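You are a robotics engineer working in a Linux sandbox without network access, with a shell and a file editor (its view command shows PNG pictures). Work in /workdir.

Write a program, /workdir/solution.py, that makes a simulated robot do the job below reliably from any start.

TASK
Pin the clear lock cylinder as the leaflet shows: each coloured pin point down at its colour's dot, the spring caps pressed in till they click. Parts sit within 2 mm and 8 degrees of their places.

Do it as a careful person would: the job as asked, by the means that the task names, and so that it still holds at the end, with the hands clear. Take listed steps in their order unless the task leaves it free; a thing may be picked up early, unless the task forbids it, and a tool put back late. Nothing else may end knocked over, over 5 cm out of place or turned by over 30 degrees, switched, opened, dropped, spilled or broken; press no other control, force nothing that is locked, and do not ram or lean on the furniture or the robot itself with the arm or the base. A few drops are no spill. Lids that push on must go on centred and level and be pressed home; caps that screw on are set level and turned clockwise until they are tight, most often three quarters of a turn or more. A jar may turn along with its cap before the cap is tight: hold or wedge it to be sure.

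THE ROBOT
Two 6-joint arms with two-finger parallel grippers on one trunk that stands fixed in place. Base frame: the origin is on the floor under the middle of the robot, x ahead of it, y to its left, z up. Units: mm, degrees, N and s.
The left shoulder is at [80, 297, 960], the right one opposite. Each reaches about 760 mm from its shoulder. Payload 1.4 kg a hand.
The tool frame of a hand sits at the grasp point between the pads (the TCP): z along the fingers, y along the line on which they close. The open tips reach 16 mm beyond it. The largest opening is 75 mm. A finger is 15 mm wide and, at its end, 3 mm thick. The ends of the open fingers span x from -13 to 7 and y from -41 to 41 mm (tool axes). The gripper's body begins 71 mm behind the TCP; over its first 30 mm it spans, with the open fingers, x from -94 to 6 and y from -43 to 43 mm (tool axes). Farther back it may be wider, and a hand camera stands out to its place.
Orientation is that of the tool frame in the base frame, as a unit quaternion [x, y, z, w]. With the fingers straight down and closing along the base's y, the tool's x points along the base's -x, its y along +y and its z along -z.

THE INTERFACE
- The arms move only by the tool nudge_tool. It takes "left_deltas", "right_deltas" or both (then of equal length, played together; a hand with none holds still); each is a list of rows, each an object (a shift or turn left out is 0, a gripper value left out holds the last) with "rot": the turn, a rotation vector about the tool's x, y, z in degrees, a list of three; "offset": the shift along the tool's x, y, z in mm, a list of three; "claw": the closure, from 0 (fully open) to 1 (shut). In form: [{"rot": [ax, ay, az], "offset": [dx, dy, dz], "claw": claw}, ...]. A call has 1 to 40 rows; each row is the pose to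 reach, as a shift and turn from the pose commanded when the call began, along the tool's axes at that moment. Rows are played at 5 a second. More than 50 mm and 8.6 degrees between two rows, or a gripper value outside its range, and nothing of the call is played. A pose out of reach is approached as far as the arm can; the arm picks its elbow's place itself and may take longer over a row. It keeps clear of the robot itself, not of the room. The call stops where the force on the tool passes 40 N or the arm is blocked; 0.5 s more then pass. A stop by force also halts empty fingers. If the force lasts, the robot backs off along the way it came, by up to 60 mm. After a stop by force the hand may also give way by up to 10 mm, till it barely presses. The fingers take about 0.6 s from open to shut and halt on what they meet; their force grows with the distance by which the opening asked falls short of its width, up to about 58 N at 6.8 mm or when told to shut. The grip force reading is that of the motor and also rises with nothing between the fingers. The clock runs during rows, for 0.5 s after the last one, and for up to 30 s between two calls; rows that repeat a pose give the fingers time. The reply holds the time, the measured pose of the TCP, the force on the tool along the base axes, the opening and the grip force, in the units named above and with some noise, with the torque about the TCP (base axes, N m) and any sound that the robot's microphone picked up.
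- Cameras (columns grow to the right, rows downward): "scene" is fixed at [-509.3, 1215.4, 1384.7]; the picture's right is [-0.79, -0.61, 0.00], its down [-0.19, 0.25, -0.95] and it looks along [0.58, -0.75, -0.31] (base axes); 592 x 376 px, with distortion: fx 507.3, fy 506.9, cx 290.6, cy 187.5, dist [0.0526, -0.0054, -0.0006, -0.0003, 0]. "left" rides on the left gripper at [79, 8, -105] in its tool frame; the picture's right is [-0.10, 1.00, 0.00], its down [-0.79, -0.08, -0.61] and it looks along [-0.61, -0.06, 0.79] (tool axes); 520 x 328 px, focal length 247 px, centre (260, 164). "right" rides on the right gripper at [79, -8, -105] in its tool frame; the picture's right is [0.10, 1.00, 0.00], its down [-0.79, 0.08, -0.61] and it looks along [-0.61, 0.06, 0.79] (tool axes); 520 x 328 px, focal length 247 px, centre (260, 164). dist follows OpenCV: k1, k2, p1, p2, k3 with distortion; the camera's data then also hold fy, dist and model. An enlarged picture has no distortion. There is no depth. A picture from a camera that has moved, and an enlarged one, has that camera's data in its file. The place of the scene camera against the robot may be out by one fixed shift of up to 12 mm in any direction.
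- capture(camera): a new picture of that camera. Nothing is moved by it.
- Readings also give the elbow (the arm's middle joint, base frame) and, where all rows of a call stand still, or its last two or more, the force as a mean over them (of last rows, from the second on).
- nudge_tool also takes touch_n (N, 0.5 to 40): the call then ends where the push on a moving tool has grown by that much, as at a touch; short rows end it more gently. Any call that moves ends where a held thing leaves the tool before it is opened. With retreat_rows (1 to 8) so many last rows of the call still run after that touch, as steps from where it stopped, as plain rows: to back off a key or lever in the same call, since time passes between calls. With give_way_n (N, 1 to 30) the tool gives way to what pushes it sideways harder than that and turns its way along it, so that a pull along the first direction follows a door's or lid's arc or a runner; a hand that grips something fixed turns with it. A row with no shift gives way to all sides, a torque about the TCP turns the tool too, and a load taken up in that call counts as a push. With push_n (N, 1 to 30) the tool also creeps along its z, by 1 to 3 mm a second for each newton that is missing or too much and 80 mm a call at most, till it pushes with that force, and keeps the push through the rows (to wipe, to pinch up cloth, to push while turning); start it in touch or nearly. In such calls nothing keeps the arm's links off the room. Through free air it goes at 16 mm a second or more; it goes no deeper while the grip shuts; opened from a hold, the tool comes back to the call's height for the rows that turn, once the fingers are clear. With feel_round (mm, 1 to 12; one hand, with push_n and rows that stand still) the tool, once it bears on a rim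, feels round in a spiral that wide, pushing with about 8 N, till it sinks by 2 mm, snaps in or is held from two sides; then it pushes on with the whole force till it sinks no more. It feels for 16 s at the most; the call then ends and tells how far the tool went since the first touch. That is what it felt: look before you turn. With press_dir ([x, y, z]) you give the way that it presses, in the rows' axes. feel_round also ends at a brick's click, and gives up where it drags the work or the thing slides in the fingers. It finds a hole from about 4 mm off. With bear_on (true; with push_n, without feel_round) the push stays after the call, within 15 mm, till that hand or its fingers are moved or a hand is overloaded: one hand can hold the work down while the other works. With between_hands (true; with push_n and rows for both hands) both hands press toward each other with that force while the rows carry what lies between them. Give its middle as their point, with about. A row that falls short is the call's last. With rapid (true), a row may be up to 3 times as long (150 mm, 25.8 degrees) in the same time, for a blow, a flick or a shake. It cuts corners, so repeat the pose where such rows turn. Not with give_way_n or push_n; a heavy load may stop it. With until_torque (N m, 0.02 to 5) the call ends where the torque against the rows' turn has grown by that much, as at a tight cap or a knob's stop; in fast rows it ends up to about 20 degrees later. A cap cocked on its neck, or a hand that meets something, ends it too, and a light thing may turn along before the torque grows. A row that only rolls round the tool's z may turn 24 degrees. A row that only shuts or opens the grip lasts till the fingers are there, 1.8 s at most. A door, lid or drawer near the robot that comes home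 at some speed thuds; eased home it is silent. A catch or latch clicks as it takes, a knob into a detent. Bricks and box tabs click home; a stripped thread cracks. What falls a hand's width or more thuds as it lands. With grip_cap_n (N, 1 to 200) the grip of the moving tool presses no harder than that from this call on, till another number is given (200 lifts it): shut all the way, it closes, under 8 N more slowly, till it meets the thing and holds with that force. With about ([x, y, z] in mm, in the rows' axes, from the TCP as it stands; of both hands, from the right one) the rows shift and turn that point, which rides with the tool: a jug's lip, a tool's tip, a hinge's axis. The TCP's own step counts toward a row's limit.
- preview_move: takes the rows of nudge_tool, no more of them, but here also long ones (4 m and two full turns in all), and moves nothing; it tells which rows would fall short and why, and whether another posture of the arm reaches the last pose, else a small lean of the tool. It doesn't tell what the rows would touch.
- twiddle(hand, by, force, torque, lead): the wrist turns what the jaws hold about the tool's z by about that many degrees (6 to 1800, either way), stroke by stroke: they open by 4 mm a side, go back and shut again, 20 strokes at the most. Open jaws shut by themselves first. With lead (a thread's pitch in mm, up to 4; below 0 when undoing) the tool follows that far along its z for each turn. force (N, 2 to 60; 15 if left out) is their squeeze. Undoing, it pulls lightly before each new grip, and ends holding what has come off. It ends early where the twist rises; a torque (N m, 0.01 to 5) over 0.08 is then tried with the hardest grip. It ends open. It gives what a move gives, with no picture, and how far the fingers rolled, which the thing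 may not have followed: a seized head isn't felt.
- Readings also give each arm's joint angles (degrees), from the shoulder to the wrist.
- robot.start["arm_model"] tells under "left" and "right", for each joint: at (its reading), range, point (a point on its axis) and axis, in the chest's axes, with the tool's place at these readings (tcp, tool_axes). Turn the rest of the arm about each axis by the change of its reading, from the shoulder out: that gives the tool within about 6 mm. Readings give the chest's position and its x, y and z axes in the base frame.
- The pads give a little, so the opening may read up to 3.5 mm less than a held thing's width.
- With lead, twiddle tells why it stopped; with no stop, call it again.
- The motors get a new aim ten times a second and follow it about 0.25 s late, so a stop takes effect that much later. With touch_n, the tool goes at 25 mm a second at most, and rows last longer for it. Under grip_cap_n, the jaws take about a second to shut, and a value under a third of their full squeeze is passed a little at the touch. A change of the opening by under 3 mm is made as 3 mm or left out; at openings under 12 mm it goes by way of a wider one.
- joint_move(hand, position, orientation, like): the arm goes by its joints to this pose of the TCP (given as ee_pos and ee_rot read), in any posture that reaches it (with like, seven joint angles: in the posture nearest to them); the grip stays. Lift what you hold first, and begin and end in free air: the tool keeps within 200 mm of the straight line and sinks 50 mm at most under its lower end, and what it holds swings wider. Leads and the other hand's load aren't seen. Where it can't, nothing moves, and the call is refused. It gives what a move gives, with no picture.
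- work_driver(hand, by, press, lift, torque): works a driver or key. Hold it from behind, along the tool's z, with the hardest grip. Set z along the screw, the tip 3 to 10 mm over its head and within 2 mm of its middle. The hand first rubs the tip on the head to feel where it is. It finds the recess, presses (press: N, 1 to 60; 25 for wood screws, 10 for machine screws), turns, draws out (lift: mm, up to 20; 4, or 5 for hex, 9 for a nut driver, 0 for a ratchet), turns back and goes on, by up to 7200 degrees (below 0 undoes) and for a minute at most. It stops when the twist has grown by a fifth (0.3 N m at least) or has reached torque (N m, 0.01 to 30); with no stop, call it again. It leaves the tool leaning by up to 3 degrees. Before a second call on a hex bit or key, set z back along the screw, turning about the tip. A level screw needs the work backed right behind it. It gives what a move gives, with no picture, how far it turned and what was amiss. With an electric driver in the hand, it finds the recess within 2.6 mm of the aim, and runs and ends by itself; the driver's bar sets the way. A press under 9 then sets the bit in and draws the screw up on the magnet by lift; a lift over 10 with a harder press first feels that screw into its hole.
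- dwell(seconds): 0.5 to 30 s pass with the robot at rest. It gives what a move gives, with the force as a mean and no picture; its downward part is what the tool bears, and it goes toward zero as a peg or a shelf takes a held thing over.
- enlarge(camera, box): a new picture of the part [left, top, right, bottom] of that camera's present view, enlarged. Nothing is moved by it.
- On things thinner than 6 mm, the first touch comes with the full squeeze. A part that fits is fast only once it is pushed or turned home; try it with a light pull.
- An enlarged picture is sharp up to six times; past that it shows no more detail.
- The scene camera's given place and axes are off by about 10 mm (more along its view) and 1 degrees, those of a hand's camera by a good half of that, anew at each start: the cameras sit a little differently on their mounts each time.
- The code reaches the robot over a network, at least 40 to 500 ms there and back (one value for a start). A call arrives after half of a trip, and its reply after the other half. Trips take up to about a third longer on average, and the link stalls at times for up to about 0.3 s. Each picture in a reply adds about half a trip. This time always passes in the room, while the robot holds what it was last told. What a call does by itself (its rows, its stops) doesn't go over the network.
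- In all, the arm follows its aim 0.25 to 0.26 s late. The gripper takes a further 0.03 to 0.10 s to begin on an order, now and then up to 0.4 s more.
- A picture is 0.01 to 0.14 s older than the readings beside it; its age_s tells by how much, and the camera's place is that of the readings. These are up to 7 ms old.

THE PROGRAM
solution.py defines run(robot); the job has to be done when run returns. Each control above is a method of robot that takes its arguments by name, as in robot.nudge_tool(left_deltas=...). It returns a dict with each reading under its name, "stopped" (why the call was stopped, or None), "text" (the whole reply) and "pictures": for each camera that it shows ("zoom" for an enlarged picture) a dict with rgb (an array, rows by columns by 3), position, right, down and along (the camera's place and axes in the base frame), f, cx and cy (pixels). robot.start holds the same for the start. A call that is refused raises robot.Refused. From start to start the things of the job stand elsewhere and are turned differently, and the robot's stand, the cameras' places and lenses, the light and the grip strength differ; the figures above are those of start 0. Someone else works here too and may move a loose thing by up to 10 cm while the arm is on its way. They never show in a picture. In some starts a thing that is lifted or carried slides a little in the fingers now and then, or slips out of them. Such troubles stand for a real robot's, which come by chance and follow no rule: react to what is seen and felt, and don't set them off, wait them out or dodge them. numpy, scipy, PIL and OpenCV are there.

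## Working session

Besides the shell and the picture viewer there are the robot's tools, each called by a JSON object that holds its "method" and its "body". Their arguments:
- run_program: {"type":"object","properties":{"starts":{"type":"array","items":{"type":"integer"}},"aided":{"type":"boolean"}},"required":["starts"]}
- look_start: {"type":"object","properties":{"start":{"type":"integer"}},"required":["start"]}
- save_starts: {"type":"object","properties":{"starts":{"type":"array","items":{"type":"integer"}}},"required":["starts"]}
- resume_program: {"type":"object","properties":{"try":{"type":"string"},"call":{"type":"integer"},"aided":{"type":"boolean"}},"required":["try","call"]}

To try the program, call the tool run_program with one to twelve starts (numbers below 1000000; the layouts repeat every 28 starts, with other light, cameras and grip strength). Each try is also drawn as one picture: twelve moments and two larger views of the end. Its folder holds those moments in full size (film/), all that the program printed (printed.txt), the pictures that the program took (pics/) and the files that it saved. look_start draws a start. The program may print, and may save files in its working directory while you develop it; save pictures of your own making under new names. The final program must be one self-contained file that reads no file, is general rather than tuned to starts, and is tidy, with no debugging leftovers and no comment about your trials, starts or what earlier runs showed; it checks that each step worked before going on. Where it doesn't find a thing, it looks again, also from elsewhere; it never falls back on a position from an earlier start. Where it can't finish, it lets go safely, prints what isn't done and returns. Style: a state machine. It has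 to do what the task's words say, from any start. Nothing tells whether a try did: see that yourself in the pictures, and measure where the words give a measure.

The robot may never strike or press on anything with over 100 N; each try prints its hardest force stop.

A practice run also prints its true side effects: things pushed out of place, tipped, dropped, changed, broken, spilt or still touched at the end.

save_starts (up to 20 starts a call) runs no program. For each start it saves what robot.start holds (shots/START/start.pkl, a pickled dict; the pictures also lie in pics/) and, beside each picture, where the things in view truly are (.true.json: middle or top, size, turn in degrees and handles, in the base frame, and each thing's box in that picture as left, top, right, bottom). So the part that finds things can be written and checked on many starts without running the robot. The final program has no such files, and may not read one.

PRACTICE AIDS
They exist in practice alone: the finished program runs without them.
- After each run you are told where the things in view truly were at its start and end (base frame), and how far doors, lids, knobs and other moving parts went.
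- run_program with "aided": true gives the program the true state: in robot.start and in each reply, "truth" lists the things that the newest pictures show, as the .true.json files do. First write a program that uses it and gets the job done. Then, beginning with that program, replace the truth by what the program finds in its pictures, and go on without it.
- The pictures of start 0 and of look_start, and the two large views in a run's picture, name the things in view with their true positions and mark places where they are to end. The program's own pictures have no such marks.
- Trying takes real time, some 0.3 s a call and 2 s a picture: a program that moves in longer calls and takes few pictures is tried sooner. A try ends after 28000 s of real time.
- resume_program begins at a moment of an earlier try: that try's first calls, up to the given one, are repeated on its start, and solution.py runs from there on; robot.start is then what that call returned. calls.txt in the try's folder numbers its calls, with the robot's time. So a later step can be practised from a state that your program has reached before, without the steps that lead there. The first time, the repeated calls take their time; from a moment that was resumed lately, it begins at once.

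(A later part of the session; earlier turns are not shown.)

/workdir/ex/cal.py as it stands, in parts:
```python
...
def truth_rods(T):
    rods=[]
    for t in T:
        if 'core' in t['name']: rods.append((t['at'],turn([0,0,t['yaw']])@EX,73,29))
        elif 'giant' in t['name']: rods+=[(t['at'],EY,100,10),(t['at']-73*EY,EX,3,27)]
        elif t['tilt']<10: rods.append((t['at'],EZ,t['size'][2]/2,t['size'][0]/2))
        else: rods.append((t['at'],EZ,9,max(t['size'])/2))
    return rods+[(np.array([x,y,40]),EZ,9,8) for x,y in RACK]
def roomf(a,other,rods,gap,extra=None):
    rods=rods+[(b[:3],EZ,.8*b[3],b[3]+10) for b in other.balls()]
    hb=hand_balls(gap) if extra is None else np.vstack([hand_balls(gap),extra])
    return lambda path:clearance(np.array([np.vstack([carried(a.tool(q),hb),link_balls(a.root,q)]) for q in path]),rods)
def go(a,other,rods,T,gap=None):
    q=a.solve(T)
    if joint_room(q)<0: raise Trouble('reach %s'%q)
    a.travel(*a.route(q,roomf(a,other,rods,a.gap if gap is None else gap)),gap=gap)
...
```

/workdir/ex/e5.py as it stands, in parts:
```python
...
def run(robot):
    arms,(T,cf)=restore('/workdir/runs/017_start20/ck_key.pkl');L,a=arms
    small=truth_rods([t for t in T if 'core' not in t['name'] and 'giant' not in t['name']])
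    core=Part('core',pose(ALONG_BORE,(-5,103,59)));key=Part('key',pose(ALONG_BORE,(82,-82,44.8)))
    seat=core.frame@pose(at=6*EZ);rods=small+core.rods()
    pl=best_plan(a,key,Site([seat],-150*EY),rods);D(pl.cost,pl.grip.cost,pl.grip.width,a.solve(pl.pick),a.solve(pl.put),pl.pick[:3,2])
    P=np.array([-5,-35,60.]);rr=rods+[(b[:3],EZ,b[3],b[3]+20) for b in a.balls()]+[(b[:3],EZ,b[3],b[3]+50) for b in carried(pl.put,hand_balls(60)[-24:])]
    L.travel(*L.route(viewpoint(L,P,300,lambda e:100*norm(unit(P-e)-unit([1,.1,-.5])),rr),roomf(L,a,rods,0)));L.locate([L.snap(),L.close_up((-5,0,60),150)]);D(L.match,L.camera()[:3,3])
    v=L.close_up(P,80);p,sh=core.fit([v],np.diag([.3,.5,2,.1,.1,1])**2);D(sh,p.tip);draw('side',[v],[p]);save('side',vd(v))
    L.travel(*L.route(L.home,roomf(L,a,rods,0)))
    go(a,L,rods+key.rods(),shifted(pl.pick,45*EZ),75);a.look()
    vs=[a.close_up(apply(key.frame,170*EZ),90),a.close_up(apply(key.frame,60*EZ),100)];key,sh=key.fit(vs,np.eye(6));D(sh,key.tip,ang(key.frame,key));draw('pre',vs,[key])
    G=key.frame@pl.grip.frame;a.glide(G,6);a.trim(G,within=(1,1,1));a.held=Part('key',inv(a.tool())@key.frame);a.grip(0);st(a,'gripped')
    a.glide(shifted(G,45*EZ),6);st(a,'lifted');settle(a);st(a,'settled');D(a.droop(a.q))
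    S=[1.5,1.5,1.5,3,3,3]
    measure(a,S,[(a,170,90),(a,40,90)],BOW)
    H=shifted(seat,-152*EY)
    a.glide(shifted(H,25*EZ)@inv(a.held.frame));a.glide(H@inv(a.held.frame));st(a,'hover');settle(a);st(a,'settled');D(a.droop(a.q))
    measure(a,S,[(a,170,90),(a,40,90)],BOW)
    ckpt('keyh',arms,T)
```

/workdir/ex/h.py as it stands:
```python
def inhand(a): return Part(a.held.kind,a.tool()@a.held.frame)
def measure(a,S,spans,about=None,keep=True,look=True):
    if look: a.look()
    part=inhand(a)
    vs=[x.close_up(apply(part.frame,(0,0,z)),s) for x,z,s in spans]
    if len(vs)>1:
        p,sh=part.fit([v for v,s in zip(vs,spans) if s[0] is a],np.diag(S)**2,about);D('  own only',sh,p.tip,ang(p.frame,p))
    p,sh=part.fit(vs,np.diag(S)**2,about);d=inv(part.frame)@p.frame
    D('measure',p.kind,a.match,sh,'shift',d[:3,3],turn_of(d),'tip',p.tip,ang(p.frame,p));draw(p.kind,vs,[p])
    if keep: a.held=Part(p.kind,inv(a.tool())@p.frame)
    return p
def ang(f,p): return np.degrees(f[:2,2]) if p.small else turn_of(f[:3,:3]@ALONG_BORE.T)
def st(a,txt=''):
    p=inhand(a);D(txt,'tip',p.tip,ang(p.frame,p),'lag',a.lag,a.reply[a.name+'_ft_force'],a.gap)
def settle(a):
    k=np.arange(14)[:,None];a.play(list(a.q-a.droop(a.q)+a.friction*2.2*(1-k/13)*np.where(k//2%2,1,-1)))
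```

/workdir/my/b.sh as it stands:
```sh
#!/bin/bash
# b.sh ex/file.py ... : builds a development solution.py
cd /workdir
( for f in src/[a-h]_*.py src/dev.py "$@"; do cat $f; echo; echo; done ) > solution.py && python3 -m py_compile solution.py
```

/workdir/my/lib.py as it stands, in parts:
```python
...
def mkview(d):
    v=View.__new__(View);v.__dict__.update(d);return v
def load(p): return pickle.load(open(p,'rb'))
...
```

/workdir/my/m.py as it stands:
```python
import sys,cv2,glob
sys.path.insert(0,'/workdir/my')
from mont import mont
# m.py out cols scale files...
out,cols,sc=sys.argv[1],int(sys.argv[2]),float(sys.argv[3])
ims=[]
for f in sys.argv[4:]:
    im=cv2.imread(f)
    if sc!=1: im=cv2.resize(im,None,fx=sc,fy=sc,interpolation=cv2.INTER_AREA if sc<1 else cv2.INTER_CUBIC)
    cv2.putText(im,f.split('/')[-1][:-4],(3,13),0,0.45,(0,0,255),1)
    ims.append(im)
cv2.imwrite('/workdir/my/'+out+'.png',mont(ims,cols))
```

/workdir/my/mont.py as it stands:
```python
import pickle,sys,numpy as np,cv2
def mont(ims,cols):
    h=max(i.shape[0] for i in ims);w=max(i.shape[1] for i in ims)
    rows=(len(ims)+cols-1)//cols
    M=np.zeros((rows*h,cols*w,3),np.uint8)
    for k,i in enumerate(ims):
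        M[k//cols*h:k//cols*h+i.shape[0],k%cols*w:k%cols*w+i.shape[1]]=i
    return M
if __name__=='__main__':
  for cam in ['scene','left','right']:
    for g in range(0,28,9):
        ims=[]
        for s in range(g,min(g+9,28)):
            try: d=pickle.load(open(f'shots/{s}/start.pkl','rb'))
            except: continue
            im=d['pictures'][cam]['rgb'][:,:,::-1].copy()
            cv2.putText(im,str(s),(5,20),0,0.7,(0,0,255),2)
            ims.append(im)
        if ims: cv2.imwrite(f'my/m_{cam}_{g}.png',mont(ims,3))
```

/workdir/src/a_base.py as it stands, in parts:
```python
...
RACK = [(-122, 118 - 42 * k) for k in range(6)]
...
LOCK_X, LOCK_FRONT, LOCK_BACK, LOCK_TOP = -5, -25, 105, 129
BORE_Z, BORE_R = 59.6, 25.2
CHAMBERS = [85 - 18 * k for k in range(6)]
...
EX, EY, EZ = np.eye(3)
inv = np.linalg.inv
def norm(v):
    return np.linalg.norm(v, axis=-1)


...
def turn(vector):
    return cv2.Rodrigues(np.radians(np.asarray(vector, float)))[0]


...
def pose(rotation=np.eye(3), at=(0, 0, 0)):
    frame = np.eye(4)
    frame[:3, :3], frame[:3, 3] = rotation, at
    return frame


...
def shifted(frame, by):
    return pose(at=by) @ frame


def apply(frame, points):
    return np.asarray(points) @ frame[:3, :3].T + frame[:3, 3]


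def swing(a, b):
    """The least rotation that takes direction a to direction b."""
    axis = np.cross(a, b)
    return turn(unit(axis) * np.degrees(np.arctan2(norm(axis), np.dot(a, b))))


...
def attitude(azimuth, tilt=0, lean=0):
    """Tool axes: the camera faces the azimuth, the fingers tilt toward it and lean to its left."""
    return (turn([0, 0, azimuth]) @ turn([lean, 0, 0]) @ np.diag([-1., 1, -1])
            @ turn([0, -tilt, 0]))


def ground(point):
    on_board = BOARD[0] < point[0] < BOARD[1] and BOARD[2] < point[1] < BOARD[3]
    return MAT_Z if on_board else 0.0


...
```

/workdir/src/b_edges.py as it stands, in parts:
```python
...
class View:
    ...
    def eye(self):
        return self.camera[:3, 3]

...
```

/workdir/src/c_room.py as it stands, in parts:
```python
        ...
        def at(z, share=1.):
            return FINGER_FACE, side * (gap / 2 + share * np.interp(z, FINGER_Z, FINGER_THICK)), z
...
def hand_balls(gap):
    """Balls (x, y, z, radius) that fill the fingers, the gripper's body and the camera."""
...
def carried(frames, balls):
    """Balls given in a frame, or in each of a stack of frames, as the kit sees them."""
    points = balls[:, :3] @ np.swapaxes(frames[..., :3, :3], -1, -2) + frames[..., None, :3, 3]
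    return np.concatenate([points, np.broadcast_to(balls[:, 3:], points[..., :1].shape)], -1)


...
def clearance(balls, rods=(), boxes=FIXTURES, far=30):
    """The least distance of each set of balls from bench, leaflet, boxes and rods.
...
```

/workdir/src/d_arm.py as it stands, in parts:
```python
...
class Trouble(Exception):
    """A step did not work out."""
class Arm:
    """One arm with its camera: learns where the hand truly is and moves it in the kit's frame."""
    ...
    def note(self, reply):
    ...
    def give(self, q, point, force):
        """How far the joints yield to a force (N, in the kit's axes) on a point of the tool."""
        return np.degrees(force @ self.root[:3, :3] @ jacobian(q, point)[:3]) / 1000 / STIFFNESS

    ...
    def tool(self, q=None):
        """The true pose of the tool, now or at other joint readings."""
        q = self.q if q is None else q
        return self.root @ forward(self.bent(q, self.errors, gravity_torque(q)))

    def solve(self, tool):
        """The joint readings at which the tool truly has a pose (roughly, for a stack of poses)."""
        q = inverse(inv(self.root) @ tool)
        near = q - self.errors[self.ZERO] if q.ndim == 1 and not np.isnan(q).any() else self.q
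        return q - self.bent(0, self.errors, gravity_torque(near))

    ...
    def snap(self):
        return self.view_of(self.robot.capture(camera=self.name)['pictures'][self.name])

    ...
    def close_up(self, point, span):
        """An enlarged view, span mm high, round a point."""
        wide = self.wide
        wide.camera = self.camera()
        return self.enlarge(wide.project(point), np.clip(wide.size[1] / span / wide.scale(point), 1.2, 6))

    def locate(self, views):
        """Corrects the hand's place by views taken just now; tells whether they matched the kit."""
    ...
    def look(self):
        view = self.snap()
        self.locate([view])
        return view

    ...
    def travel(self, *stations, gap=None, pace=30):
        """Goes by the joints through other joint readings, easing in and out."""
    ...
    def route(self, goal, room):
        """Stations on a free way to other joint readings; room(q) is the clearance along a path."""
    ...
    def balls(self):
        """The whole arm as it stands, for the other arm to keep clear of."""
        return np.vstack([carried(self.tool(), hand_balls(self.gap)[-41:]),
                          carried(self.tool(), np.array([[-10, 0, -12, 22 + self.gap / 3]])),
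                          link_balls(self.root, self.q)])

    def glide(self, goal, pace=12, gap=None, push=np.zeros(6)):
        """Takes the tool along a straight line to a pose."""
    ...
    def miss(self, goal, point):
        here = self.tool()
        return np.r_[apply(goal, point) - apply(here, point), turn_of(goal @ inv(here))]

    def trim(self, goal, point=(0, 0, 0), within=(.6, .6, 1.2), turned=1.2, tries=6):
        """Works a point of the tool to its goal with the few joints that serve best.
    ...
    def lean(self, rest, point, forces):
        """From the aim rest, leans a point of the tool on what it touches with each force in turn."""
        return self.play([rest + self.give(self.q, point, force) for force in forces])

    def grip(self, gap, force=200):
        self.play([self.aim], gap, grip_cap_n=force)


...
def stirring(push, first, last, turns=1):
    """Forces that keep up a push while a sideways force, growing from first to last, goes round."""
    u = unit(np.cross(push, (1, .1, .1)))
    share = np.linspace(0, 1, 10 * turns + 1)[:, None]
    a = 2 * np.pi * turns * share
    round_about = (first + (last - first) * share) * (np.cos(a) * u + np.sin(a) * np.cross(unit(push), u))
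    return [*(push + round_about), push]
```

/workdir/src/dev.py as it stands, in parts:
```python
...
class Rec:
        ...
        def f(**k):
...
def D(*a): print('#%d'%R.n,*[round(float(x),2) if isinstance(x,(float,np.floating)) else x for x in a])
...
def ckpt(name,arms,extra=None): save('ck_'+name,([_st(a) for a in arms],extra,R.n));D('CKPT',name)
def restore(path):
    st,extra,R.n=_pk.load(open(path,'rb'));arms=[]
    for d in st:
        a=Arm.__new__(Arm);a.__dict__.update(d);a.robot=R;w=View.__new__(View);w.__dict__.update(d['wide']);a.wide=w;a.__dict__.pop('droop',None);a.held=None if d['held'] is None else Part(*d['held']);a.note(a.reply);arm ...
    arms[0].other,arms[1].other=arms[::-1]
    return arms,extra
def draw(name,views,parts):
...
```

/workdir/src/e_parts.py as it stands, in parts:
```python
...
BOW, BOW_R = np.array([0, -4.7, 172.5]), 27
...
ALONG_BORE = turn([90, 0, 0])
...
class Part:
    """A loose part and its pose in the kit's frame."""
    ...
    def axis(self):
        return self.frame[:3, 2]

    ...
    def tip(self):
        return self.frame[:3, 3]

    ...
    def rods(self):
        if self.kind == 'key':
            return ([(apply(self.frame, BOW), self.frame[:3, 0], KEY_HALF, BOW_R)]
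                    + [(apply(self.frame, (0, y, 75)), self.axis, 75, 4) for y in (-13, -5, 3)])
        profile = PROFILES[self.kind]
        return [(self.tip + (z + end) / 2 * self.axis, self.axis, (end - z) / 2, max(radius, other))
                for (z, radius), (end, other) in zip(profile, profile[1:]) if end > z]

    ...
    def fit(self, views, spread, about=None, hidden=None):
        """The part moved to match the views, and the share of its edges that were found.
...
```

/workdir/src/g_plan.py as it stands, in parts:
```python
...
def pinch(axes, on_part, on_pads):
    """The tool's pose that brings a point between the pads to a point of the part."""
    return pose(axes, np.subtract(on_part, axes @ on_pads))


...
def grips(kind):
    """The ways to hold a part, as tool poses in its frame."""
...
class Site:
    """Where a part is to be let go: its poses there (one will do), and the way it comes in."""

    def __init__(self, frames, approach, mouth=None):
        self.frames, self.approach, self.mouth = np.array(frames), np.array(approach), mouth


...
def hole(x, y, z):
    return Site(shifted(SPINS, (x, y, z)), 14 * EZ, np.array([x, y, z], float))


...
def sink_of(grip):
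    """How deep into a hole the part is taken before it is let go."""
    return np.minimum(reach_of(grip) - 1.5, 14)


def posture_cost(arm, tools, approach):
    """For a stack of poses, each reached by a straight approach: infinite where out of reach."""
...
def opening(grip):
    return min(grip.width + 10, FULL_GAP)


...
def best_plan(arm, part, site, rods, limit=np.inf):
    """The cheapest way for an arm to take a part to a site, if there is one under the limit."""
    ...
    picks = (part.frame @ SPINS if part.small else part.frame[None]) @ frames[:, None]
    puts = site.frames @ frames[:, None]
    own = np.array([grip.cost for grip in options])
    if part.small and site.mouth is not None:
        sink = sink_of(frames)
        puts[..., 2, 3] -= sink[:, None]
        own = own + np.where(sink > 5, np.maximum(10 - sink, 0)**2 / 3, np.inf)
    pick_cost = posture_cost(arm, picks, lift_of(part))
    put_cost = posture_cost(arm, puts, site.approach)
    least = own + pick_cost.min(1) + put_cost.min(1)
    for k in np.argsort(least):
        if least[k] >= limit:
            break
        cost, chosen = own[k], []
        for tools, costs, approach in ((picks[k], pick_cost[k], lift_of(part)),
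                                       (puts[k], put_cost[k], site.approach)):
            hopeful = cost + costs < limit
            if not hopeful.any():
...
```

View /workdir/my/a.png

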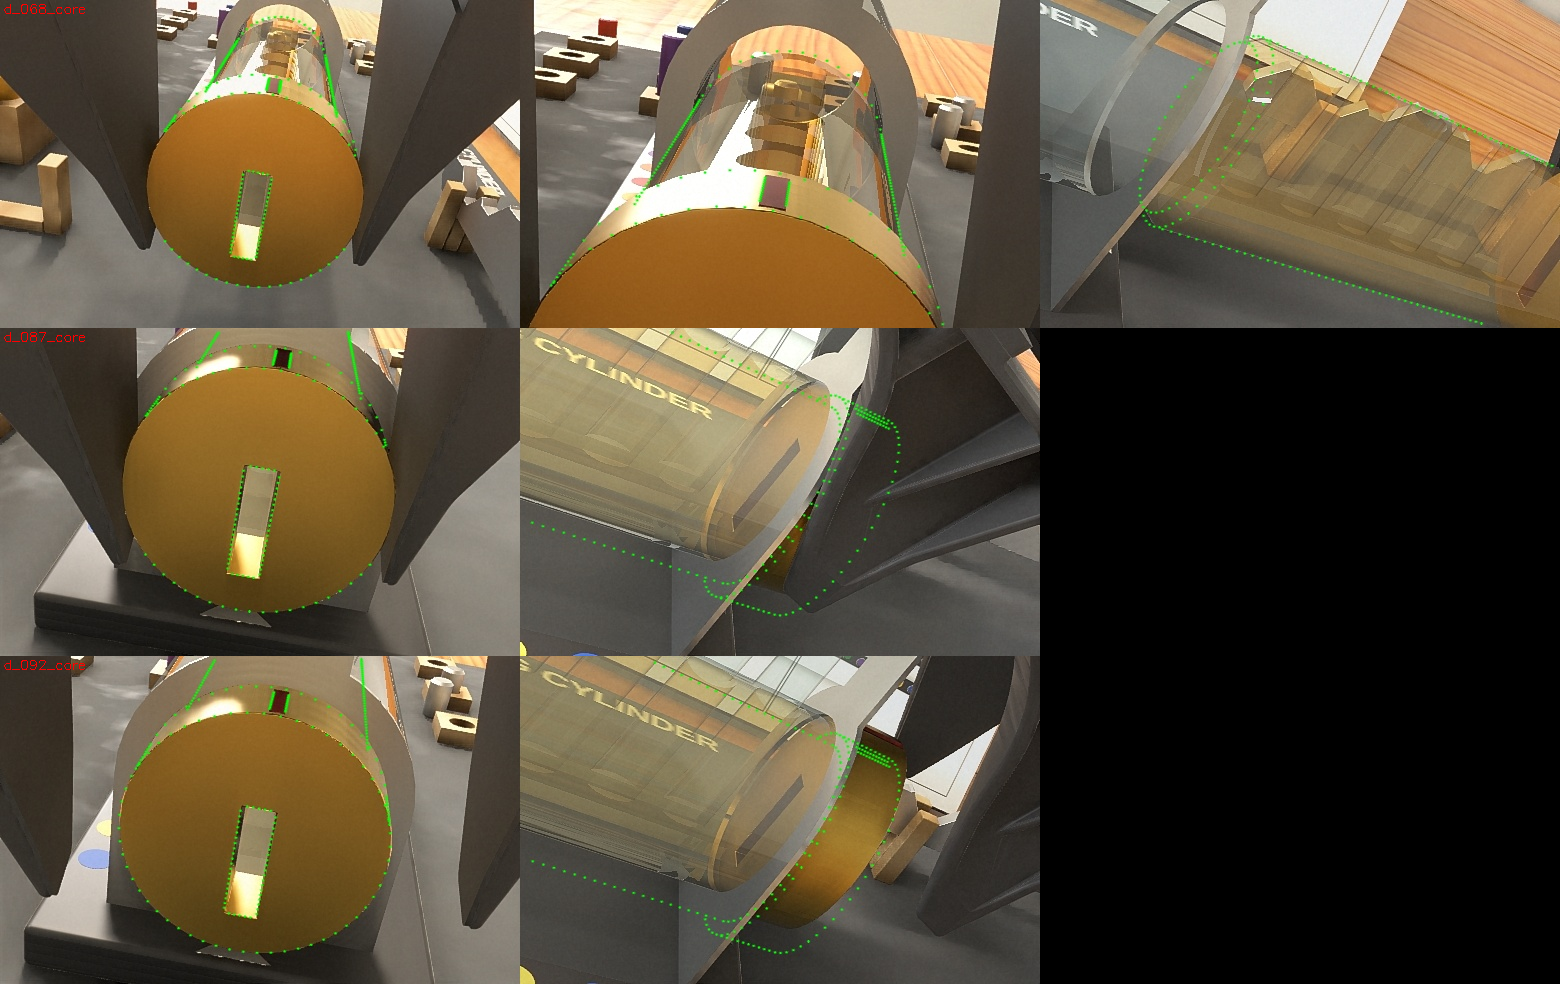

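```bash
cd /workdir && cat >> my/lib.py <<'E'
def getarms(path):
    st,extra,n=load(path);arms=[]
    for d in st:
        a=Arm.__new__(Arm);a.__dict__.update(d);a.wide=mkview(d['wide']);a.__dict__.pop('droop',None);a.held=None if d['held'] is None else Part(*d['held']);a.note(a.reply);arms.append(a)
    arms[0].other,arms[1].other=arms[::-1]
    return arms,extra
E
cat > my/t.py <<'E'
exec(open('/workdir/my/lib.py').read());exec(open('/workdir/ex/cal.py').read())
arms,(T,cf)=getarms('/workdir/runs/017_start20/ck_key.pkl');L,a=arms
small=truth_rods([t for t in T if 'core' not in t['name'] and 'giant' not in t['name']])
core=Part('core',pose(ALONG_BORE,(-5,103,59)));key=Part('key',pose(ALONG_BORE,(82,-82,44.8)))
seat=core.frame@pose(at=6*EZ);rods=small+core.rods()
for g in grips('key'):
    o=[]
    for f,ap in((key.frame,45*EZ),(seat,-150*EY)):
        t=f@g.frame;b=carried(t,hand_balls(opening(g)));c=clearance(b[:,None],rods)
        o+=[a.solve(t).round(),posture_cost(a,t[None],ap),c.min().round(1),hand_balls(opening(g))[c.argmin()][:3].round()]
    print(round(g.width),*o)
E
python3 my/t.py
```

```text
6 [ -6.  nan  nan  nan  20. -99.] [inf] 13.4 [  5. -10.  14.] [ 12.  nan  nan  nan  20. -80.] [inf] 4.2 [-55.  19. -48.]
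6 [  -8.   nan   nan   nan   24. -101.] [inf] 13.2 [  5. -10.  14.] [ 10.  nan  nan  nan  25. -81.] [inf] 9.8 [-55. -19. -48.]
6 [  -9.   nan   nan   nan   29. -103.] [inf] 13.1 [  5. -10.  14.] [  9.  80.  16.  78.  30. -82.] [inf] 13.3 [-32.  15. -26.]
6 [ -10.   nan   nan   nan   34. -105.] [inf] 13.1 [  5. -10.  14.] [  7.  76.  25.  73.  35. -84.] [inf] 16.6 [-32.  15. -26.]
6 [ -12.   nan   nan   nan   39. -107.] [inf] 13.2 [  5. -10.  14.] [  6.  75.  29.  70.  40. -85.] [inf] 19.3 [-25.  13. -18.]
6 [ -13.   nan   nan   nan   43. -110.] [inf] 13.4 [  5. -10.  14.] [  4.  75.  31.  69.  45. -86.] [inf] 18.7 [ -2. -10.  14.]
6 [ -14.   nan   nan   nan   48. -113.] [inf] 13.8 [  5. -10.  14.] [  3.  76.  32.  68.  50. -88.] [inf] 17.9 [ -2. -10.  14.]
6 [ -15.   nan   nan   nan   52. -117.] [inf] 13.5 [  87.   -6. -115.] [  2.  77.  32.  68.  55. -89.] [inf] 16.9 [  87.   -6. -115.]
6 [ -16.   nan   nan   nan   56. -122.] [inf] 0.7 [  87.   -6. -115.] [  0.  79.  30.  70.  60. -91.] [inf] 4.1 [  87.   -6. -115.]
64 [-13.  nan  nan  nan  32.  -8.] [inf] 4.5 [  5. -38.  14.] [ 4. 65. 50. 45. 28. 11.] [4.37] -3.1 [ 3. 40. -4.]
64 [-13.  nan  nan  nan  32.  -8.] [inf] 6.2 [  5. -38.  14.] [ 4. 64. 51. 45. 28. 11.] [4.38] -2.5 [ 4. 39.  2.]
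64 [-13.  nan  nan  nan  32.  -5.] [inf] 4.3 [  5. -38.  14.] [ 4. 58. 64. 32. 26. 14.] [1.08] -3.1 [ 3. 40. -4.]
64 [-13.  nan  nan  nan  32.  -5.] [inf] 6.0 [  5. -38.  14.] [ 4. 58. 64. 32. 26. 14.] [1.09] -2.5 [ 4. 39.  2.]
64 [-13.  nan  nan  nan  32.  -2.] [inf] 4.2 [  5. -38.  14.] [ 5. 53. 74. 21. 25. 16.] [1.05] -3.1 [ 3. 40. -4.]
64 [-13.  nan  nan  nan  32.  -3.] [inf] 5.8 [  5. -38.  14.] [ 5. 53. 75. 21. 25. 16.] [1.05] -2.5 [ 4. 39.  2.]
64 [-14.  nan  nan  nan  32.   1.] [inf] 4.1 [  5. -38.  14.] [ 5. 50. 83. 10. 23. 19.] [0.99] -3.1 [ 3. 40. -4.]
64 [-14.  nan  nan  nan  32.   0.] [inf] 5.6 [  5. -38.  14.] [ 5. 49. 83. 11. 23. 19.] [1.] -2.6 [ 3. 40. -4.]
64 [-14.  78.  31.  37.  32.   4.] [inf] 4.1 [  5. -38.  14.] [ 6. 47. 91.  0. 21. 21.] [0.93] -3.1 [ 3. 40. -4.]
64 [-14.  77.  32.  37.  32.   3.] [inf] 5.5 [  5. -38.  14.] [ 5. 47. 91.  1. 21. 21.] [0.94] -3.0 [ 3. 40. -4.]
64 [-14.  69.  51.  20.  31.   7.] [1.27] 4.1 [  5. -38.  14.] [ 6. 45. 97. -9. 18. 23.] [0.86] -3.1 [ 3. 40. -4.]
64 [-14.  69.  51.  20.  31.   7.] [1.26] 5.4 [  5. -38.  14.] [ 6. 45. 98. -9. 18. 23.] [0.87] -3.1 [ 3. 40. -4.]
64 [-14.  65.  63.   7.  30.  10.] [1.17] 4.1 [  5. -38.  14.] [  7.  44. 103. -19.  15.  25.] [0.79] -3.1 [ 3. 40. -4.]
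64 [-14.  64.  63.   7.  30.  10.] [1.17] 5.4 [  5. -38.  14.] [  7.  43. 104. -19.  15.  25.] [0.79] -3.1 [ 3. 40. -4.]
64 [-13.  62.  72.  -5.  29.  13.] [1.09] -1.5 [  87.    6. -115.] [  8.  43. 108. -28.  12.  27.] [0.7] -3.1 [ 3. 40. -4.]
64 [-14.  62.  73.  -6.  29.  12.] [1.1] -0.6 [  87.    6. -115.] [  8.  43. 109. -28.  12.  26.] [0.71] -3.1 [ 3. 40. -4.]
63 [-14.  nan  nan  nan  36.  -9.] [inf] 2.4 [  5. -38.  14.] [ 3. 65. 52. 42. 33. 11.] [inf] -2.5 [ 4. 39.  2.]
63 [-14.  nan  nan  nan  36.  -9.] [inf] 4.0 [  5. -38.  14.] [ 3. 64. 52. 42. 33. 11.] [inf] -2.1 [ 4. 39.  2.]
63 [-14.  nan  nan  nan  37.  -5.] [inf] 2.2 [  5. -38.  14.] [ 3. 59. 65. 30. 31. 15.] [1.5] -2.5 [ 4. 39.  2.]
63 [-14.  nan  nan  nan  37.  -5.] [inf] 3.8 [  5. -38.  14.] [ 3. 58. 65. 30. 31. 14.] [1.5] -2.4 [ 4. 39.  2.]
63 [-15.  nan  nan  nan  37.  -2.] [inf] 2.1 [  5. -38.  14.] [ 3. 54. 76. 18. 30. 18.] [1.44] -2.5 [ 4. 39.  2.]
63 [-15.  nan  nan  nan  37.  -2.] [inf] 3.6 [  5. -38.  14.] [ 3. 54. 76. 18. 30. 18.] [1.44] -2.5 [ 4. 39.  2.]
63 [-15.  nan  nan  nan  37.   2.] [inf] 2.0 [  5. -38.  14.] [ 4. 50. 84.  7. 28. 21.] [1.37] -2.5 [ 4. 39.  2.]
63 [-15.  nan  nan  nan  37.   2.] [inf] 3.4 [  5. -38.  14.] [ 3. 50. 85.  8. 28. 20.] [1.38] -2.5 [ 4. 39.  2.]
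63 [-15.  81.  26.  39.  37.   6.] [inf] 2.0 [  5. -38.  14.] [ 4. 48. 92. -3. 25. 23.] [1.29] -2.5 [ 4. 39.  2.]
63 [-15.  81.  27.  38.  37.   5.] [inf] 3.3 [  5. -38.  14.] [ 4. 47. 92. -3. 25. 23.] [1.29] -2.5 [ 4. 39.  2.]
63 [-15.  71.  49.  20.  36.   9.] [1.75] 2.0 [  5. -38.  14.] [  5.  46.  98. -12.  23.  26.] [1.19] -2.5 [ 3. 40. -4.]
63 [-15.  71.  50.  20.  36.   9.] [1.71] 3.2 [  5. -38.  14.] [  4.  45.  99. -12.  23.  26.] [1.2] -2.5 [ 4. 39.  2.]
63 [-15.  66.  62.   6.  35.  13.] [1.53] 2.0 [  5. -38.  14.] [  5.  45. 104. -22.  20.  28.] [1.08] -3.1 [ 3. 40. -4.]
63 [-15.  66.  62.   6.  35.  13.] [1.54] 3.2 [  5. -38.  14.] [  5.  44. 105. -22.  20.  28.] [1.09] -2.5 [ 4. 39.  2.]
63 [-15.  63.  71.  -6.  33.  16.] [1.42] -1.0 [  87.    6. -115.] [  6.  44. 109. -31.  16.  30.] [0.97] -3.1 [ 3. 40. -4.]
63 [-15.  63.  72.  -6.  33.  16.] [1.43] -0.1 [  87.    6. -115.] [  6.  44. 110. -31.  16.  30.] [0.97] -2.5 [ 4. 39.  2.]
63 [-15.  nan  nan  nan  41.  -9.] [inf] 0.5 [  5. -38.  14.] [ 1. 65. 54. 40. 38. 12.] [inf] -2.1 [ 4. 38.  7.]
63 [-15.  nan  nan  nan  41.  -9.] [inf] 2.0 [  5. -38.  14.] [ 1. 65. 54. 40. 38. 12.] [inf] -1.7 [ 5. 38. 11.]
63 [-15.  nan  nan  nan  42.  -5.] [inf] 0.3 [  5. -38.  14.] [ 1. 59. 66. 27. 36. 16.] [2.08] -2.1 [ 4. 38.  7.]
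63 [-16.  nan  nan  nan  42.  -5.] [inf] 1.8 [  5. -38.  14.] [ 1. 59. 67. 27. 36. 16.] [2.08] -1.7 [ 5. 38. 11.]
63 [-16.  nan  nan  nan  42.  -1.] [inf] 0.2 [  5. -38.  14.] [ 2. 55. 77. 15. 35. 19.] [1.89] -2.1 [ 4. 38.  7.]
63 [-16.  nan  nan  nan  42.  -1.] [inf] 1.6 [  5. -38.  14.] [ 2. 54. 77. 15. 35. 19.] [1.9] -1.8 [ 4. 38.  7.]
63 [-16.  nan  nan  nan  42.   3.] [inf] 0.1 [  5. -38.  14.] [ 2. 51. 85.  4. 32. 23.] [1.81] -2.1 [ 4. 38.  7.]
63 [-16.  nan  nan  nan  42.   3.] [inf] 1.4 [  5. -38.  14.] [ 2. 51. 86.  4. 33. 23.] [1.81] -2.1 [ 4. 38.  7.]
63 [-16.  87.  17.  42.  41.   8.] [inf] 0.1 [  5. -38.  14.] [ 3. 49. 93. -6. 30. 26.] [1.7] -2.1 [ 4. 38.  7.]
63 [-16.  85.  20.  41.  41.   7.] [inf] 1.3 [  5. -38.  14.] [ 2. 48. 93. -6. 30. 26.] [1.7] -2.1 [ 4. 38.  7.]
63 [-16.  73.  47.  19.  40.  12.] [2.35] 0.1 [  5. -38.  14.] [  3.  47.  99. -16.  27.  29.] [1.57] -2.1 [ 4. 38.  7.]
63 [-16.  73.  48.  19.  40.  12.] [2.28] 1.3 [  5. -38.  14.] [  3.  46. 100. -16.  27.  29.] [1.58] -2.1 [ 4. 38.  7.]
63 [-16.  68.  60.   5.  39.  16.] [1.94] 0.1 [  5. -38.  14.] [  4.  46. 105. -26.  24.  31.] [1.43] -2.2 [ 4. 39.  2.]
63 [-16.  68.  61.   5.  39.  16.] [1.94] 1.2 [  5. -38.  14.] [  4.  45. 105. -26.  24.  31.] [1.43] -2.1 [ 4. 38.  7.]
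63 [-16.  65.  70.  -8.  37.  20.] [1.79] -0.5 [  87.    6. -115.] [  5.  45. 110. -35.  20.  34.] [1.27] -2.5 [ 4. 39.  2.]
63 [-16.  65.  70.  -8.  37.  20.] [1.8] 0.4 [  87.    6. -115.] [  5.  45. 110. -35.  20.  33.] [1.28] -2.1 [ 4. 38.  7.]
```

```bash
cd /workdir && python3 - <<'E'
s=open('src/g_plan.py').read()
s=s.replace('''    def __init__(self, frames, approach, mouth=None):
        self.frames, self.approach, self.mouth = np.array(frames), np.array(approach), mouth
''','''    def __init__(self, frames, approach, mouth=None, costs=0):
        self.frames, self.approach = np.array(frames), np.array(approach)
        self.mouth, self.costs = mouth, np.array(costs)
''')
s=s.replace("put_cost = posture_cost(arm, puts, site.approach)\n","put_cost = posture_cost(arm, puts, site.approach) + site.costs\n")
open('src/g_plan.py','w').write(s)
s=open('ex/e5.py').read()
s=s.replace("Site([seat],-150*EY)","Site([seat,shifted(seat,-14*EY)],-140*EY,costs=(0,1))")
s+='''    hold=a.held.frame;tip=apply(hold,(0,-10,0))
    y0=seat[1,3];face=y0-140
    a.trim(shifted(seat,-144*EY)@inv(hold),tip,(.6,1.5,1),.7);st(a,'trimmed')
    a.glide(shifted(seat,-138*EY)@inv(hold),3);st(a,'touch')
    rest=a.aim
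    for r in (.7,1.4,2):
        if inhand(a).tip[1]>face+4: break
        a.lean(rest,tip,stirring(1.5*EY,r-.7,r));st(a,'stir')
    measure(a,S,[(a,170,90),(a,20,70)],BOW)
    if inhand(a).tip[1]<face+3: return
    for k in range(16):
        y=inhand(a).tip[1]
        if y>y0-22: break
        a.glide(shifted(seat,min(y+15-y0,-16)*EY)@inv(hold),5,push=a.give(a.q,tip,1*EY));st(a,'in')
        if inhand(a).tip[1]<y+4:
            a.lean(a.aim,tip,stirring(3*EY,1.5,1.5));st(a,'stir')
    a.glide(a.tool(),5);st(a,'relax')
    key=measure(a,S,[(a,170,90)],BOW)
    a.held=None;a.grip(75);a.glide(a.tool()@pose(at=-45*EZ),6);a.look()
    v=a.close_up((-5,-45,60),100);a.locate([v]);core,sh=core.fit([v],np.diag([.3,.5,2,.1,.1,1])**2);key,s2=key.fit([v],np.diag([.5,1,2,.3,.3,2])**2);D(a.match,sh,core.tip,ang(core.frame,core),s2,key.tip,ang(key.frame,key));draw('side',[v],[core,key])
    ckpt('keyin',arms,(T,core.frame,key.frame))
'''
open('ex/e5.py','w').write(s)
E
my/b.sh ex/cal.py ex/h.py ex/e5.py
```

```text
(no output)
```

{"method": "resume_program", "body": {"try": "017_start20", "call": 92, "aided": true}}

```text
start 20: the program ran to its end; ended at 250 s after 44 calls; force stops 0; side effects: none; picture: runs/019_start20/film.png
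truly, at the start (base frame, mm): cylinder core middle [495.0, -304.0, 780.0], turned -90.0 degrees; giant key middle [682.0, -281.0, 780.0], turned -90.0 degrees; green key pin middle [442.0, 73.0, 763.0], turned 161.0 degrees; driver pin middle [578.0, 166.0, 761.0], turned -173.0 degrees; purple key pin middle [540.0, 85.0, 768.0], turned -90.0 degrees; driver pin middle [591.0, 135.0, 757.0], turned -92.0 degrees; orange key pin middle [538.0, 287.0, 754.0], turned 27.0 degrees; driver pin middle [593.0, 100.0, 761.0], turned 133.0 degrees; red key pin middle [476.0, 271.0, 750.0], turned 102.0 degrees; driver pin middle [632.0, 161.0, 761.0], turned 92.0 degrees; yellow key pin middle [444.0, 135.0, 762.0], turned -165.0 degrees; driver pin middle [683.0, 140.0, 761.0], turned -90.0 degrees; blue key pin middle [540.0, 140.0, 766.0], turned -90.0 degrees; driver pin middle [673.0, 112.0, 761.0], turned -103.0 degrees; spring cap middle [431.0, 3.0, 747.0], turned 160.0 degrees; spring cap middle [478.0, -24.0, 771.0], turned -90.0 degrees
truly, at the end (base frame, mm): cylinder core middle [595.0, -69.0, 798.0], turned -90.0 degrees; giant key middle [595.0, -117.0, 793.0], turned -90.0 degrees; green key pin middle [442.0, 73.0, 763.0], turned 161.0 degrees; driver pin middle [578.0, 166.0, 761.0], turned -173.0 degrees; purple key pin middle [540.0, 85.0, 768.0], turned -90.0 degrees; driver pin middle [591.0, 135.0, 757.0], turned -92.0 degrees; orange key pin middle [538.0, 287.0, 754.0], turned 27.0 degrees; driver pin middle [593.0, 100.0, 761.0], turned 133.0 degrees; red key pin middle [476.0, 271.0, 750.0], turned 102.0 degrees; driver pin middle [632.0, 161.0, 761.0], turned 92.0 degrees; yellow key pin middle [444.0, 135.0, 762.0], turned -165.0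 degrees; driver pin middle [683.0, 140.0, 761.0], turned -90.0 degrees; blue key pin middle [540.0, 140.0, 766.0], turned -90.0 degrees; driver pin middle [673.0, 112.0, 761.0], turned -103.0 degrees; spring cap middle [431.0, 3.0, 747.0], turned 160.0 degrees; spring cap middle [478.0, -24.0, 771.0], turned -90.0 degrees
```

```bash
cd /workdir && cat runs/019_start20/out.txt; python3 my/m.py a 2 .75 runs/019_start20/d_*.jpg
```

```text
#92 9.11 5.75 63.65 [-13.76  68.95  51.3   19.82  31.27   6.53] [ 4.25 44.31 98.11 -8.85 19.39 21.64] [ 0.64  0.38 -0.66]
#95 0.74 [-267.97  -18.34  208.27]
#96 0.71 [ -5.03 105.42  58.69]
#101 0.76 [ 81.1  -82.22  44.62] [-0.23 -0.59  0.07]
#104 gripped tip [ 81.77 -82.09  46.72] [-0.05 -0.86  0.18] lag [ 0.09  0.95  0.2   0.2  -0.14 -0.44] [0.5, -0.6, 0.1] 61.5
#105 lifted tip [ 81.29 -81.    88.15] [-0.03 -0.38 -0.37] lag [ 0.15 -1.24 -0.62  0.59 -0.37  0.23] [0.6, 0.3, -1.8] 61.5
#106 settled tip [ 80.15 -80.93  83.22] [ 0.06  0.17 -0.47] lag [ 0.01 -0.48 -0.22  0.08  0.09 -0.06] [-0.1, -0.3, -1.4] 61.5
#106 [ 0.    0.37  0.22  0.41 -0.53 -0.29]
#109   own only 0.89 [ 78.76 -78.36  84.06] [ 1.34 -0.19 -0.36]
#109 measure key 0.89 0.89 shift [-1.29  1.17 -1.49] [1.22 0.07 0.4 ] tip [ 78.76 -78.36  84.06] [ 1.34 -0.19 -0.36]
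#111 hover tip [ -5.1  -54.32  57.54] [ 0.03  0.34 -0.21] lag [ 0.16  0.9   0.32 -0.53 -0.28  0.08] [0.0, 0.3, 0.6] 61.5
#112 settled tip [ -5.11 -53.61  56.62] [ 0.11  0.52 -0.22] lag [-0.07 -0.19  0.11 -0.07  0.02 -0.11] [1.7, -0.5, -1.1] 61.5
#112 [ 0.    0.32  0.2   0.41 -0.52 -0.29]
#115   own only 0.92 [ -5.   -53.63  56.85] [ 0.2   0.81 -0.04]
#115 measure key 0.29 0.92 shift [0.11 0.23 0.02] [ 0.09  0.18 -0.3 ] tip [ -5.   -53.63  56.85] [ 0.2   0.81 -0.04]
#115 CKPT keyh
#117 trimmed tip [ -5.   -46.86  58.43] [0.37 0.49 0.52] lag [ 0.11 -0.17  0.09 -0.3  -0.35 -0.3 ] [0.7, -0.6, -1.4] 61.5
#118 touch tip [ -4.33 -42.55  58.5 ] [ 0.01  0.1  -0.34] lag [ 0.4  -1.01  0.29 -0.39 -0.37  0.17] [2.3, -1.4, -0.9] 61.5
#119 stir tip [ -3.56 -40.55  59.09] [ 0.03 -0.07 -0.39] lag [ 0.7  -0.87  0.17  0.3   0.99  0.25] [2.0, -2.0, -1.8] 61.5
#120 stir tip [ -6.07 -33.64  61.5 ] [ 0.45 -0.08  0.37] lag [ 0.12 -0.77  0.12  0.25  0.49  0.06] [1.8, -0.2, -2.0] 61.5
#123   own only 0.82 [ -4.03 -33.6   60.94] [ 0.25 -0.   -0.38]
#123 measure key 0.34 0.82 shift [ 2.04 -0.57 -0.03] [-0.2  -0.75 -0.08] tip [ -4.03 -33.6   60.94] [ 0.25 -0.   -0.38]
#124 in tip [ -4.67 -13.37  62.86] [ 0.77  0.2  -0.1 ] lag [ 0.38 -1.23  0.83 -0.64 -0.6   0.3 ] [3.0, -0.7, -2.0] 61.5
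#125 in tip [-4.74  7.16 63.14] [ 0.92  0.25 -0.35] lag [ 0.36 -1.09  0.49 -0.34 -0.62 -0.06] [1.8, -0.3, -1.1] 61.5
#126 in tip [-5.23 26.28 59.58] [ 0.19  0.23 -0.3 ] lag [ 0.33 -1.12  0.43 -0.47 -0.1   0.49] [2.3, -0.1, -2.2] 61.5
#127 in tip [-5.03 45.01 59.59] [ 0.27  0.1  -0.37] lag [ 0.38 -1.12  0.22 -0.14 -0.15  0.41] [1.2, -0.4, -2.4] 61.5
#128 in tip [-5.04 62.48 59.64] [ 0.12  0.36 -0.47] lag [ 0.48 -1.05  0.23 -0.77 -0.05  0.51] [1.3, 0.0, -3.4] 61.5
#129 in tip [-4.22 82.61 59.46] [ 0.2   0.18 -0.37] lag [ 0.21  0.75 -0.16 -0.51  0.03  0.31] [-0.3, 0.5, 0.1] 61.5
#130 relax tip [-4.21 82.47 59.4 ] [ 0.21  0.19 -0.37] lag [ 0.15  0.53 -0.16 -0.24  0.01  0.21] [-0.4, -0.2, -0.5] 61.5
#132 measure key 0.54 0.84 shift [ 0.05 -0.49 -0.04] [-0.15  0.03 -0.09] tip [-3.12 82.   58.32] [-0.04  0.23 -0.37]
#136 0.35 0.65 [ -4.94 104.1   57.88] [ 0.02 -0.62  0.07] 0.87 [-3.42 82.21 56.6 ] [-0.21 -0.1  -0.22]
#136 CKPT keyin
calls 136 real 78 cpu 2
```

View /workdir/my/a.png

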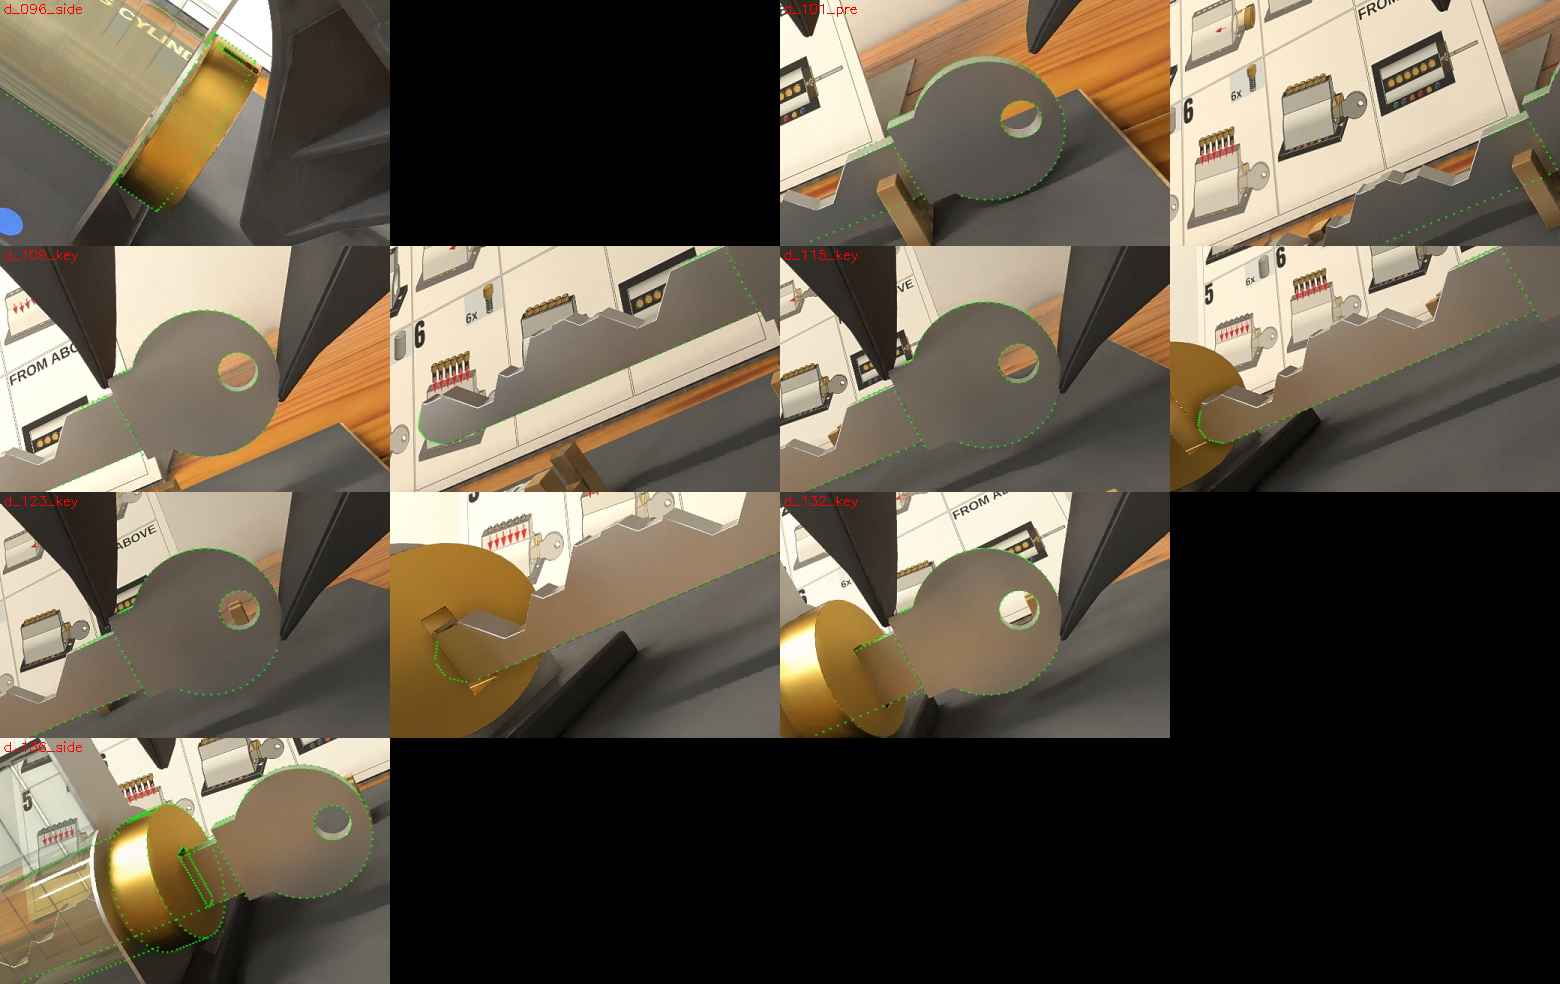

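```bash
cd /workdir && sed -i 's/^BORE_Z, BORE_R = 59.6, 25.2/BORE_Z, BORE_R = 59.2, 25.2/' src/a_base.py && sed -i 's/key=.9)/key=1.1)/' src/d_arm.py && cat >> ex/h.py <<'E'
def truth_parts(T):
    out=[]
    for t in T:
        k=t['name'].split()[0];k=dict(spring='cap',giant='key',cylinder='core').get(k,k)
        if k in('key','core'): continue
        ax=turn([0,0,t['yaw']+90])@turn([0,t['tilt'],0])@EZ
        p=Part.at(k,t['at'],ax)
        if t['tilt']<5 and k!='cap': p.frame[2,3]=ground(p.tip)
        out.append(p)
    return out
def allrods(parts,but=None): return [r for p in parts if p is not but for r in p.rods()]
def own(p,sxy,sz,sa):
    Rm=np.kron(np.eye(2),p.frame[:3,:3]);return Rm.T@np.diag([sxy,sxy,sz,.5,.5,sa])**2@Rm
def small(arms,part,parts,k,force=200):
    rods=allrods(parts,part);site=hole(LOCK_X,CHAMBERS[k],LOCK_TOP)
    pls=[p for p in [best_plan(a,part,site,rods) for a in arms] if p];pl=min(pls,key=lambda p:p.cost);a=pl.arm;o=a.other
    D('PLAN',part.kind,a.name,pl.cost,pl.grip.cost,a.solve(pl.pick),a.solve(pl.put),sink_of(pl.grip.frame))
    if np.abs(o.q-o.home).max()>5: o.travel(*o.route(o.home,roomf(o,a,rods,o.gap)))
    go(a,o,rods+part.rods(),shifted(pl.pick,28*EZ),opening(pl.grip));a.look()
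    v=a.close_up(part.middle,50);p,sh=part.fit([v],own(part,1.5,.3,3));D('pre',a.match,sh,p.middle-part.middle);draw('pre',[v],[p])
    G=pose(swing(part.axis,p.axis),p.middle)@shifted(pl.pick,-part.middle)
    a.glide(G,5);a.trim(G,(0,0,9),(1,1,1),2);D('miss',a.miss(G,(0,0,9)));a.held=Part(p.kind,inv(a.tool())@G@inv(pl.grip.frame));a.grip(0,force);st(a,'gripped')
    a.held.frame[1,3]=0
    a.glide(shifted(G,32*EZ),6)
    F=pl.put@inv(pl.grip.frame);F[:3,3]=site.mouth
    def goal(h):
        f=F@pl.grip.frame@a.held.frame;return pose(swing(f[:3,2],EZ)@f[:3,:3],site.mouth+h*EZ)@inv(a.held.frame)
    a.travel(*a.route(a.solve(goal(14)),roomf(a,o,rods,a.gap,carried(a.held.frame,p.balls()))))
    b=a.tool();vs=[a.snap(),a.close_up(site.mouth,70)];a.locate(vs);D('loc',a.match,a.miss(b,(0,0,20)))
    measure(a,[1.5,.5,1.5,1,5,.1],[(a,p.length/2,p.length+12)],look=False)
    tip=a.held.tip;a.glide(goal(3),4);a.trim(goal(2.5),tip,(.6,.6,1.5),1.5);st(a,'trimmed');draw('at',[a.close_up(site.mouth,40)],[inhand(a)])
    a.glide(goal(-3),2);st(a,'touch');rest=a.aim
    for r in (.7,1.4,2.1):
        if inhand(a).tip[2]<LOCK_TOP-5: break
        a.lean(rest,tip,stirring(-2*EZ,r-.7,r));st(a,'stir')
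    a.glide(goal(-sink_of(inv(a.held.frame))),3);st(a,'sunk');draw('at',[a.close_up(site.mouth,40)],[inhand(a)])
    if inhand(a).tip[2]>LOCK_TOP-4: raise Trouble('not in')
    a.held=None;a.grip(opening(pl.grip));a.glide(shifted(a.tool(),25*EZ));parts.remove(part)
    draw('out',[a.close_up(site.mouth-35*EZ,110)],[])
    return a
E
cat > ex/e6.py <<'E'
@dev
def run(robot):
    arms,(T,cf,kf)=restore('/workdir/runs/019_start20/ck_keyin.pkl');L,a=arms
    parts=truth_parts(T)+[Part('cap',pose(at=(x,y,11.7))) for x,y in RACK]
    core=Part('core',pose(ALONG_BORE,(-5,104.4,58.7)));key=Part('key',pose(ALONG_BORE,(-5,82.5,58)));parts+=[core,key]
    pt=np.array([-1,4,8.]);end=apply(key.frame,BOW+BOW_R*EZ)
    G=pinch(attitude(0,25,-5),end,pt)
    go(a,L,allrods(parts),shifted(G,-15*EY),0);a.glide(shifted(G,14*EY),4,push=a.give(a.q,pt,1*EY));D(apply(a.tool(),pt),a.lag);rest=a.aim
    a.lean(rest,pt,np.linspace(0,7,8)[:,None]*EY);D(apply(a.tool(),pt),a.lag,a.reply['right_ft_force']);a.lean(rest,pt,np.linspace(7,0,3)[:,None]*EY)
    a.glide(shifted(a.tool(),-15*EY),5);a.glide(shifted(a.tool(),(-40,20,60)))
    key.frame[1,3]=98.4;a.look();D(a.match)
    v=a.close_up((-5,-45,60),100);c,sh=core.fit([v],np.diag([.3,.5,2,.1,.1,1])**2);k,s2=key.fit([v],np.diag([.5,1,2,.3,.3,2])**2);D(a.match,sh,c.tip,ang(c.frame,c),s2,k.tip,ang(k.frame,k));draw('side',[v],[c,k])
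    for kind,k in (('blue',0),('red',1),('driver',0)):
        small(arms,[p for p in parts if p.kind==kind][0],parts,k)
    ckpt('pins',arms,[(p.kind,p.frame) for p in parts])
    c=[p for p in parts if p.kind=='cap' and p.axis[2]>.9][0];parts=[p for p in parts if p is c or norm(p.middle-c.middle)>5]
    small(arms,c,parts,0)
    ckpt('cap',arms,[(p.kind,p.frame) for p in parts])
E
my/b.sh ex/cal.py ex/h.py ex/e6.py
```

```text
(no output)
```

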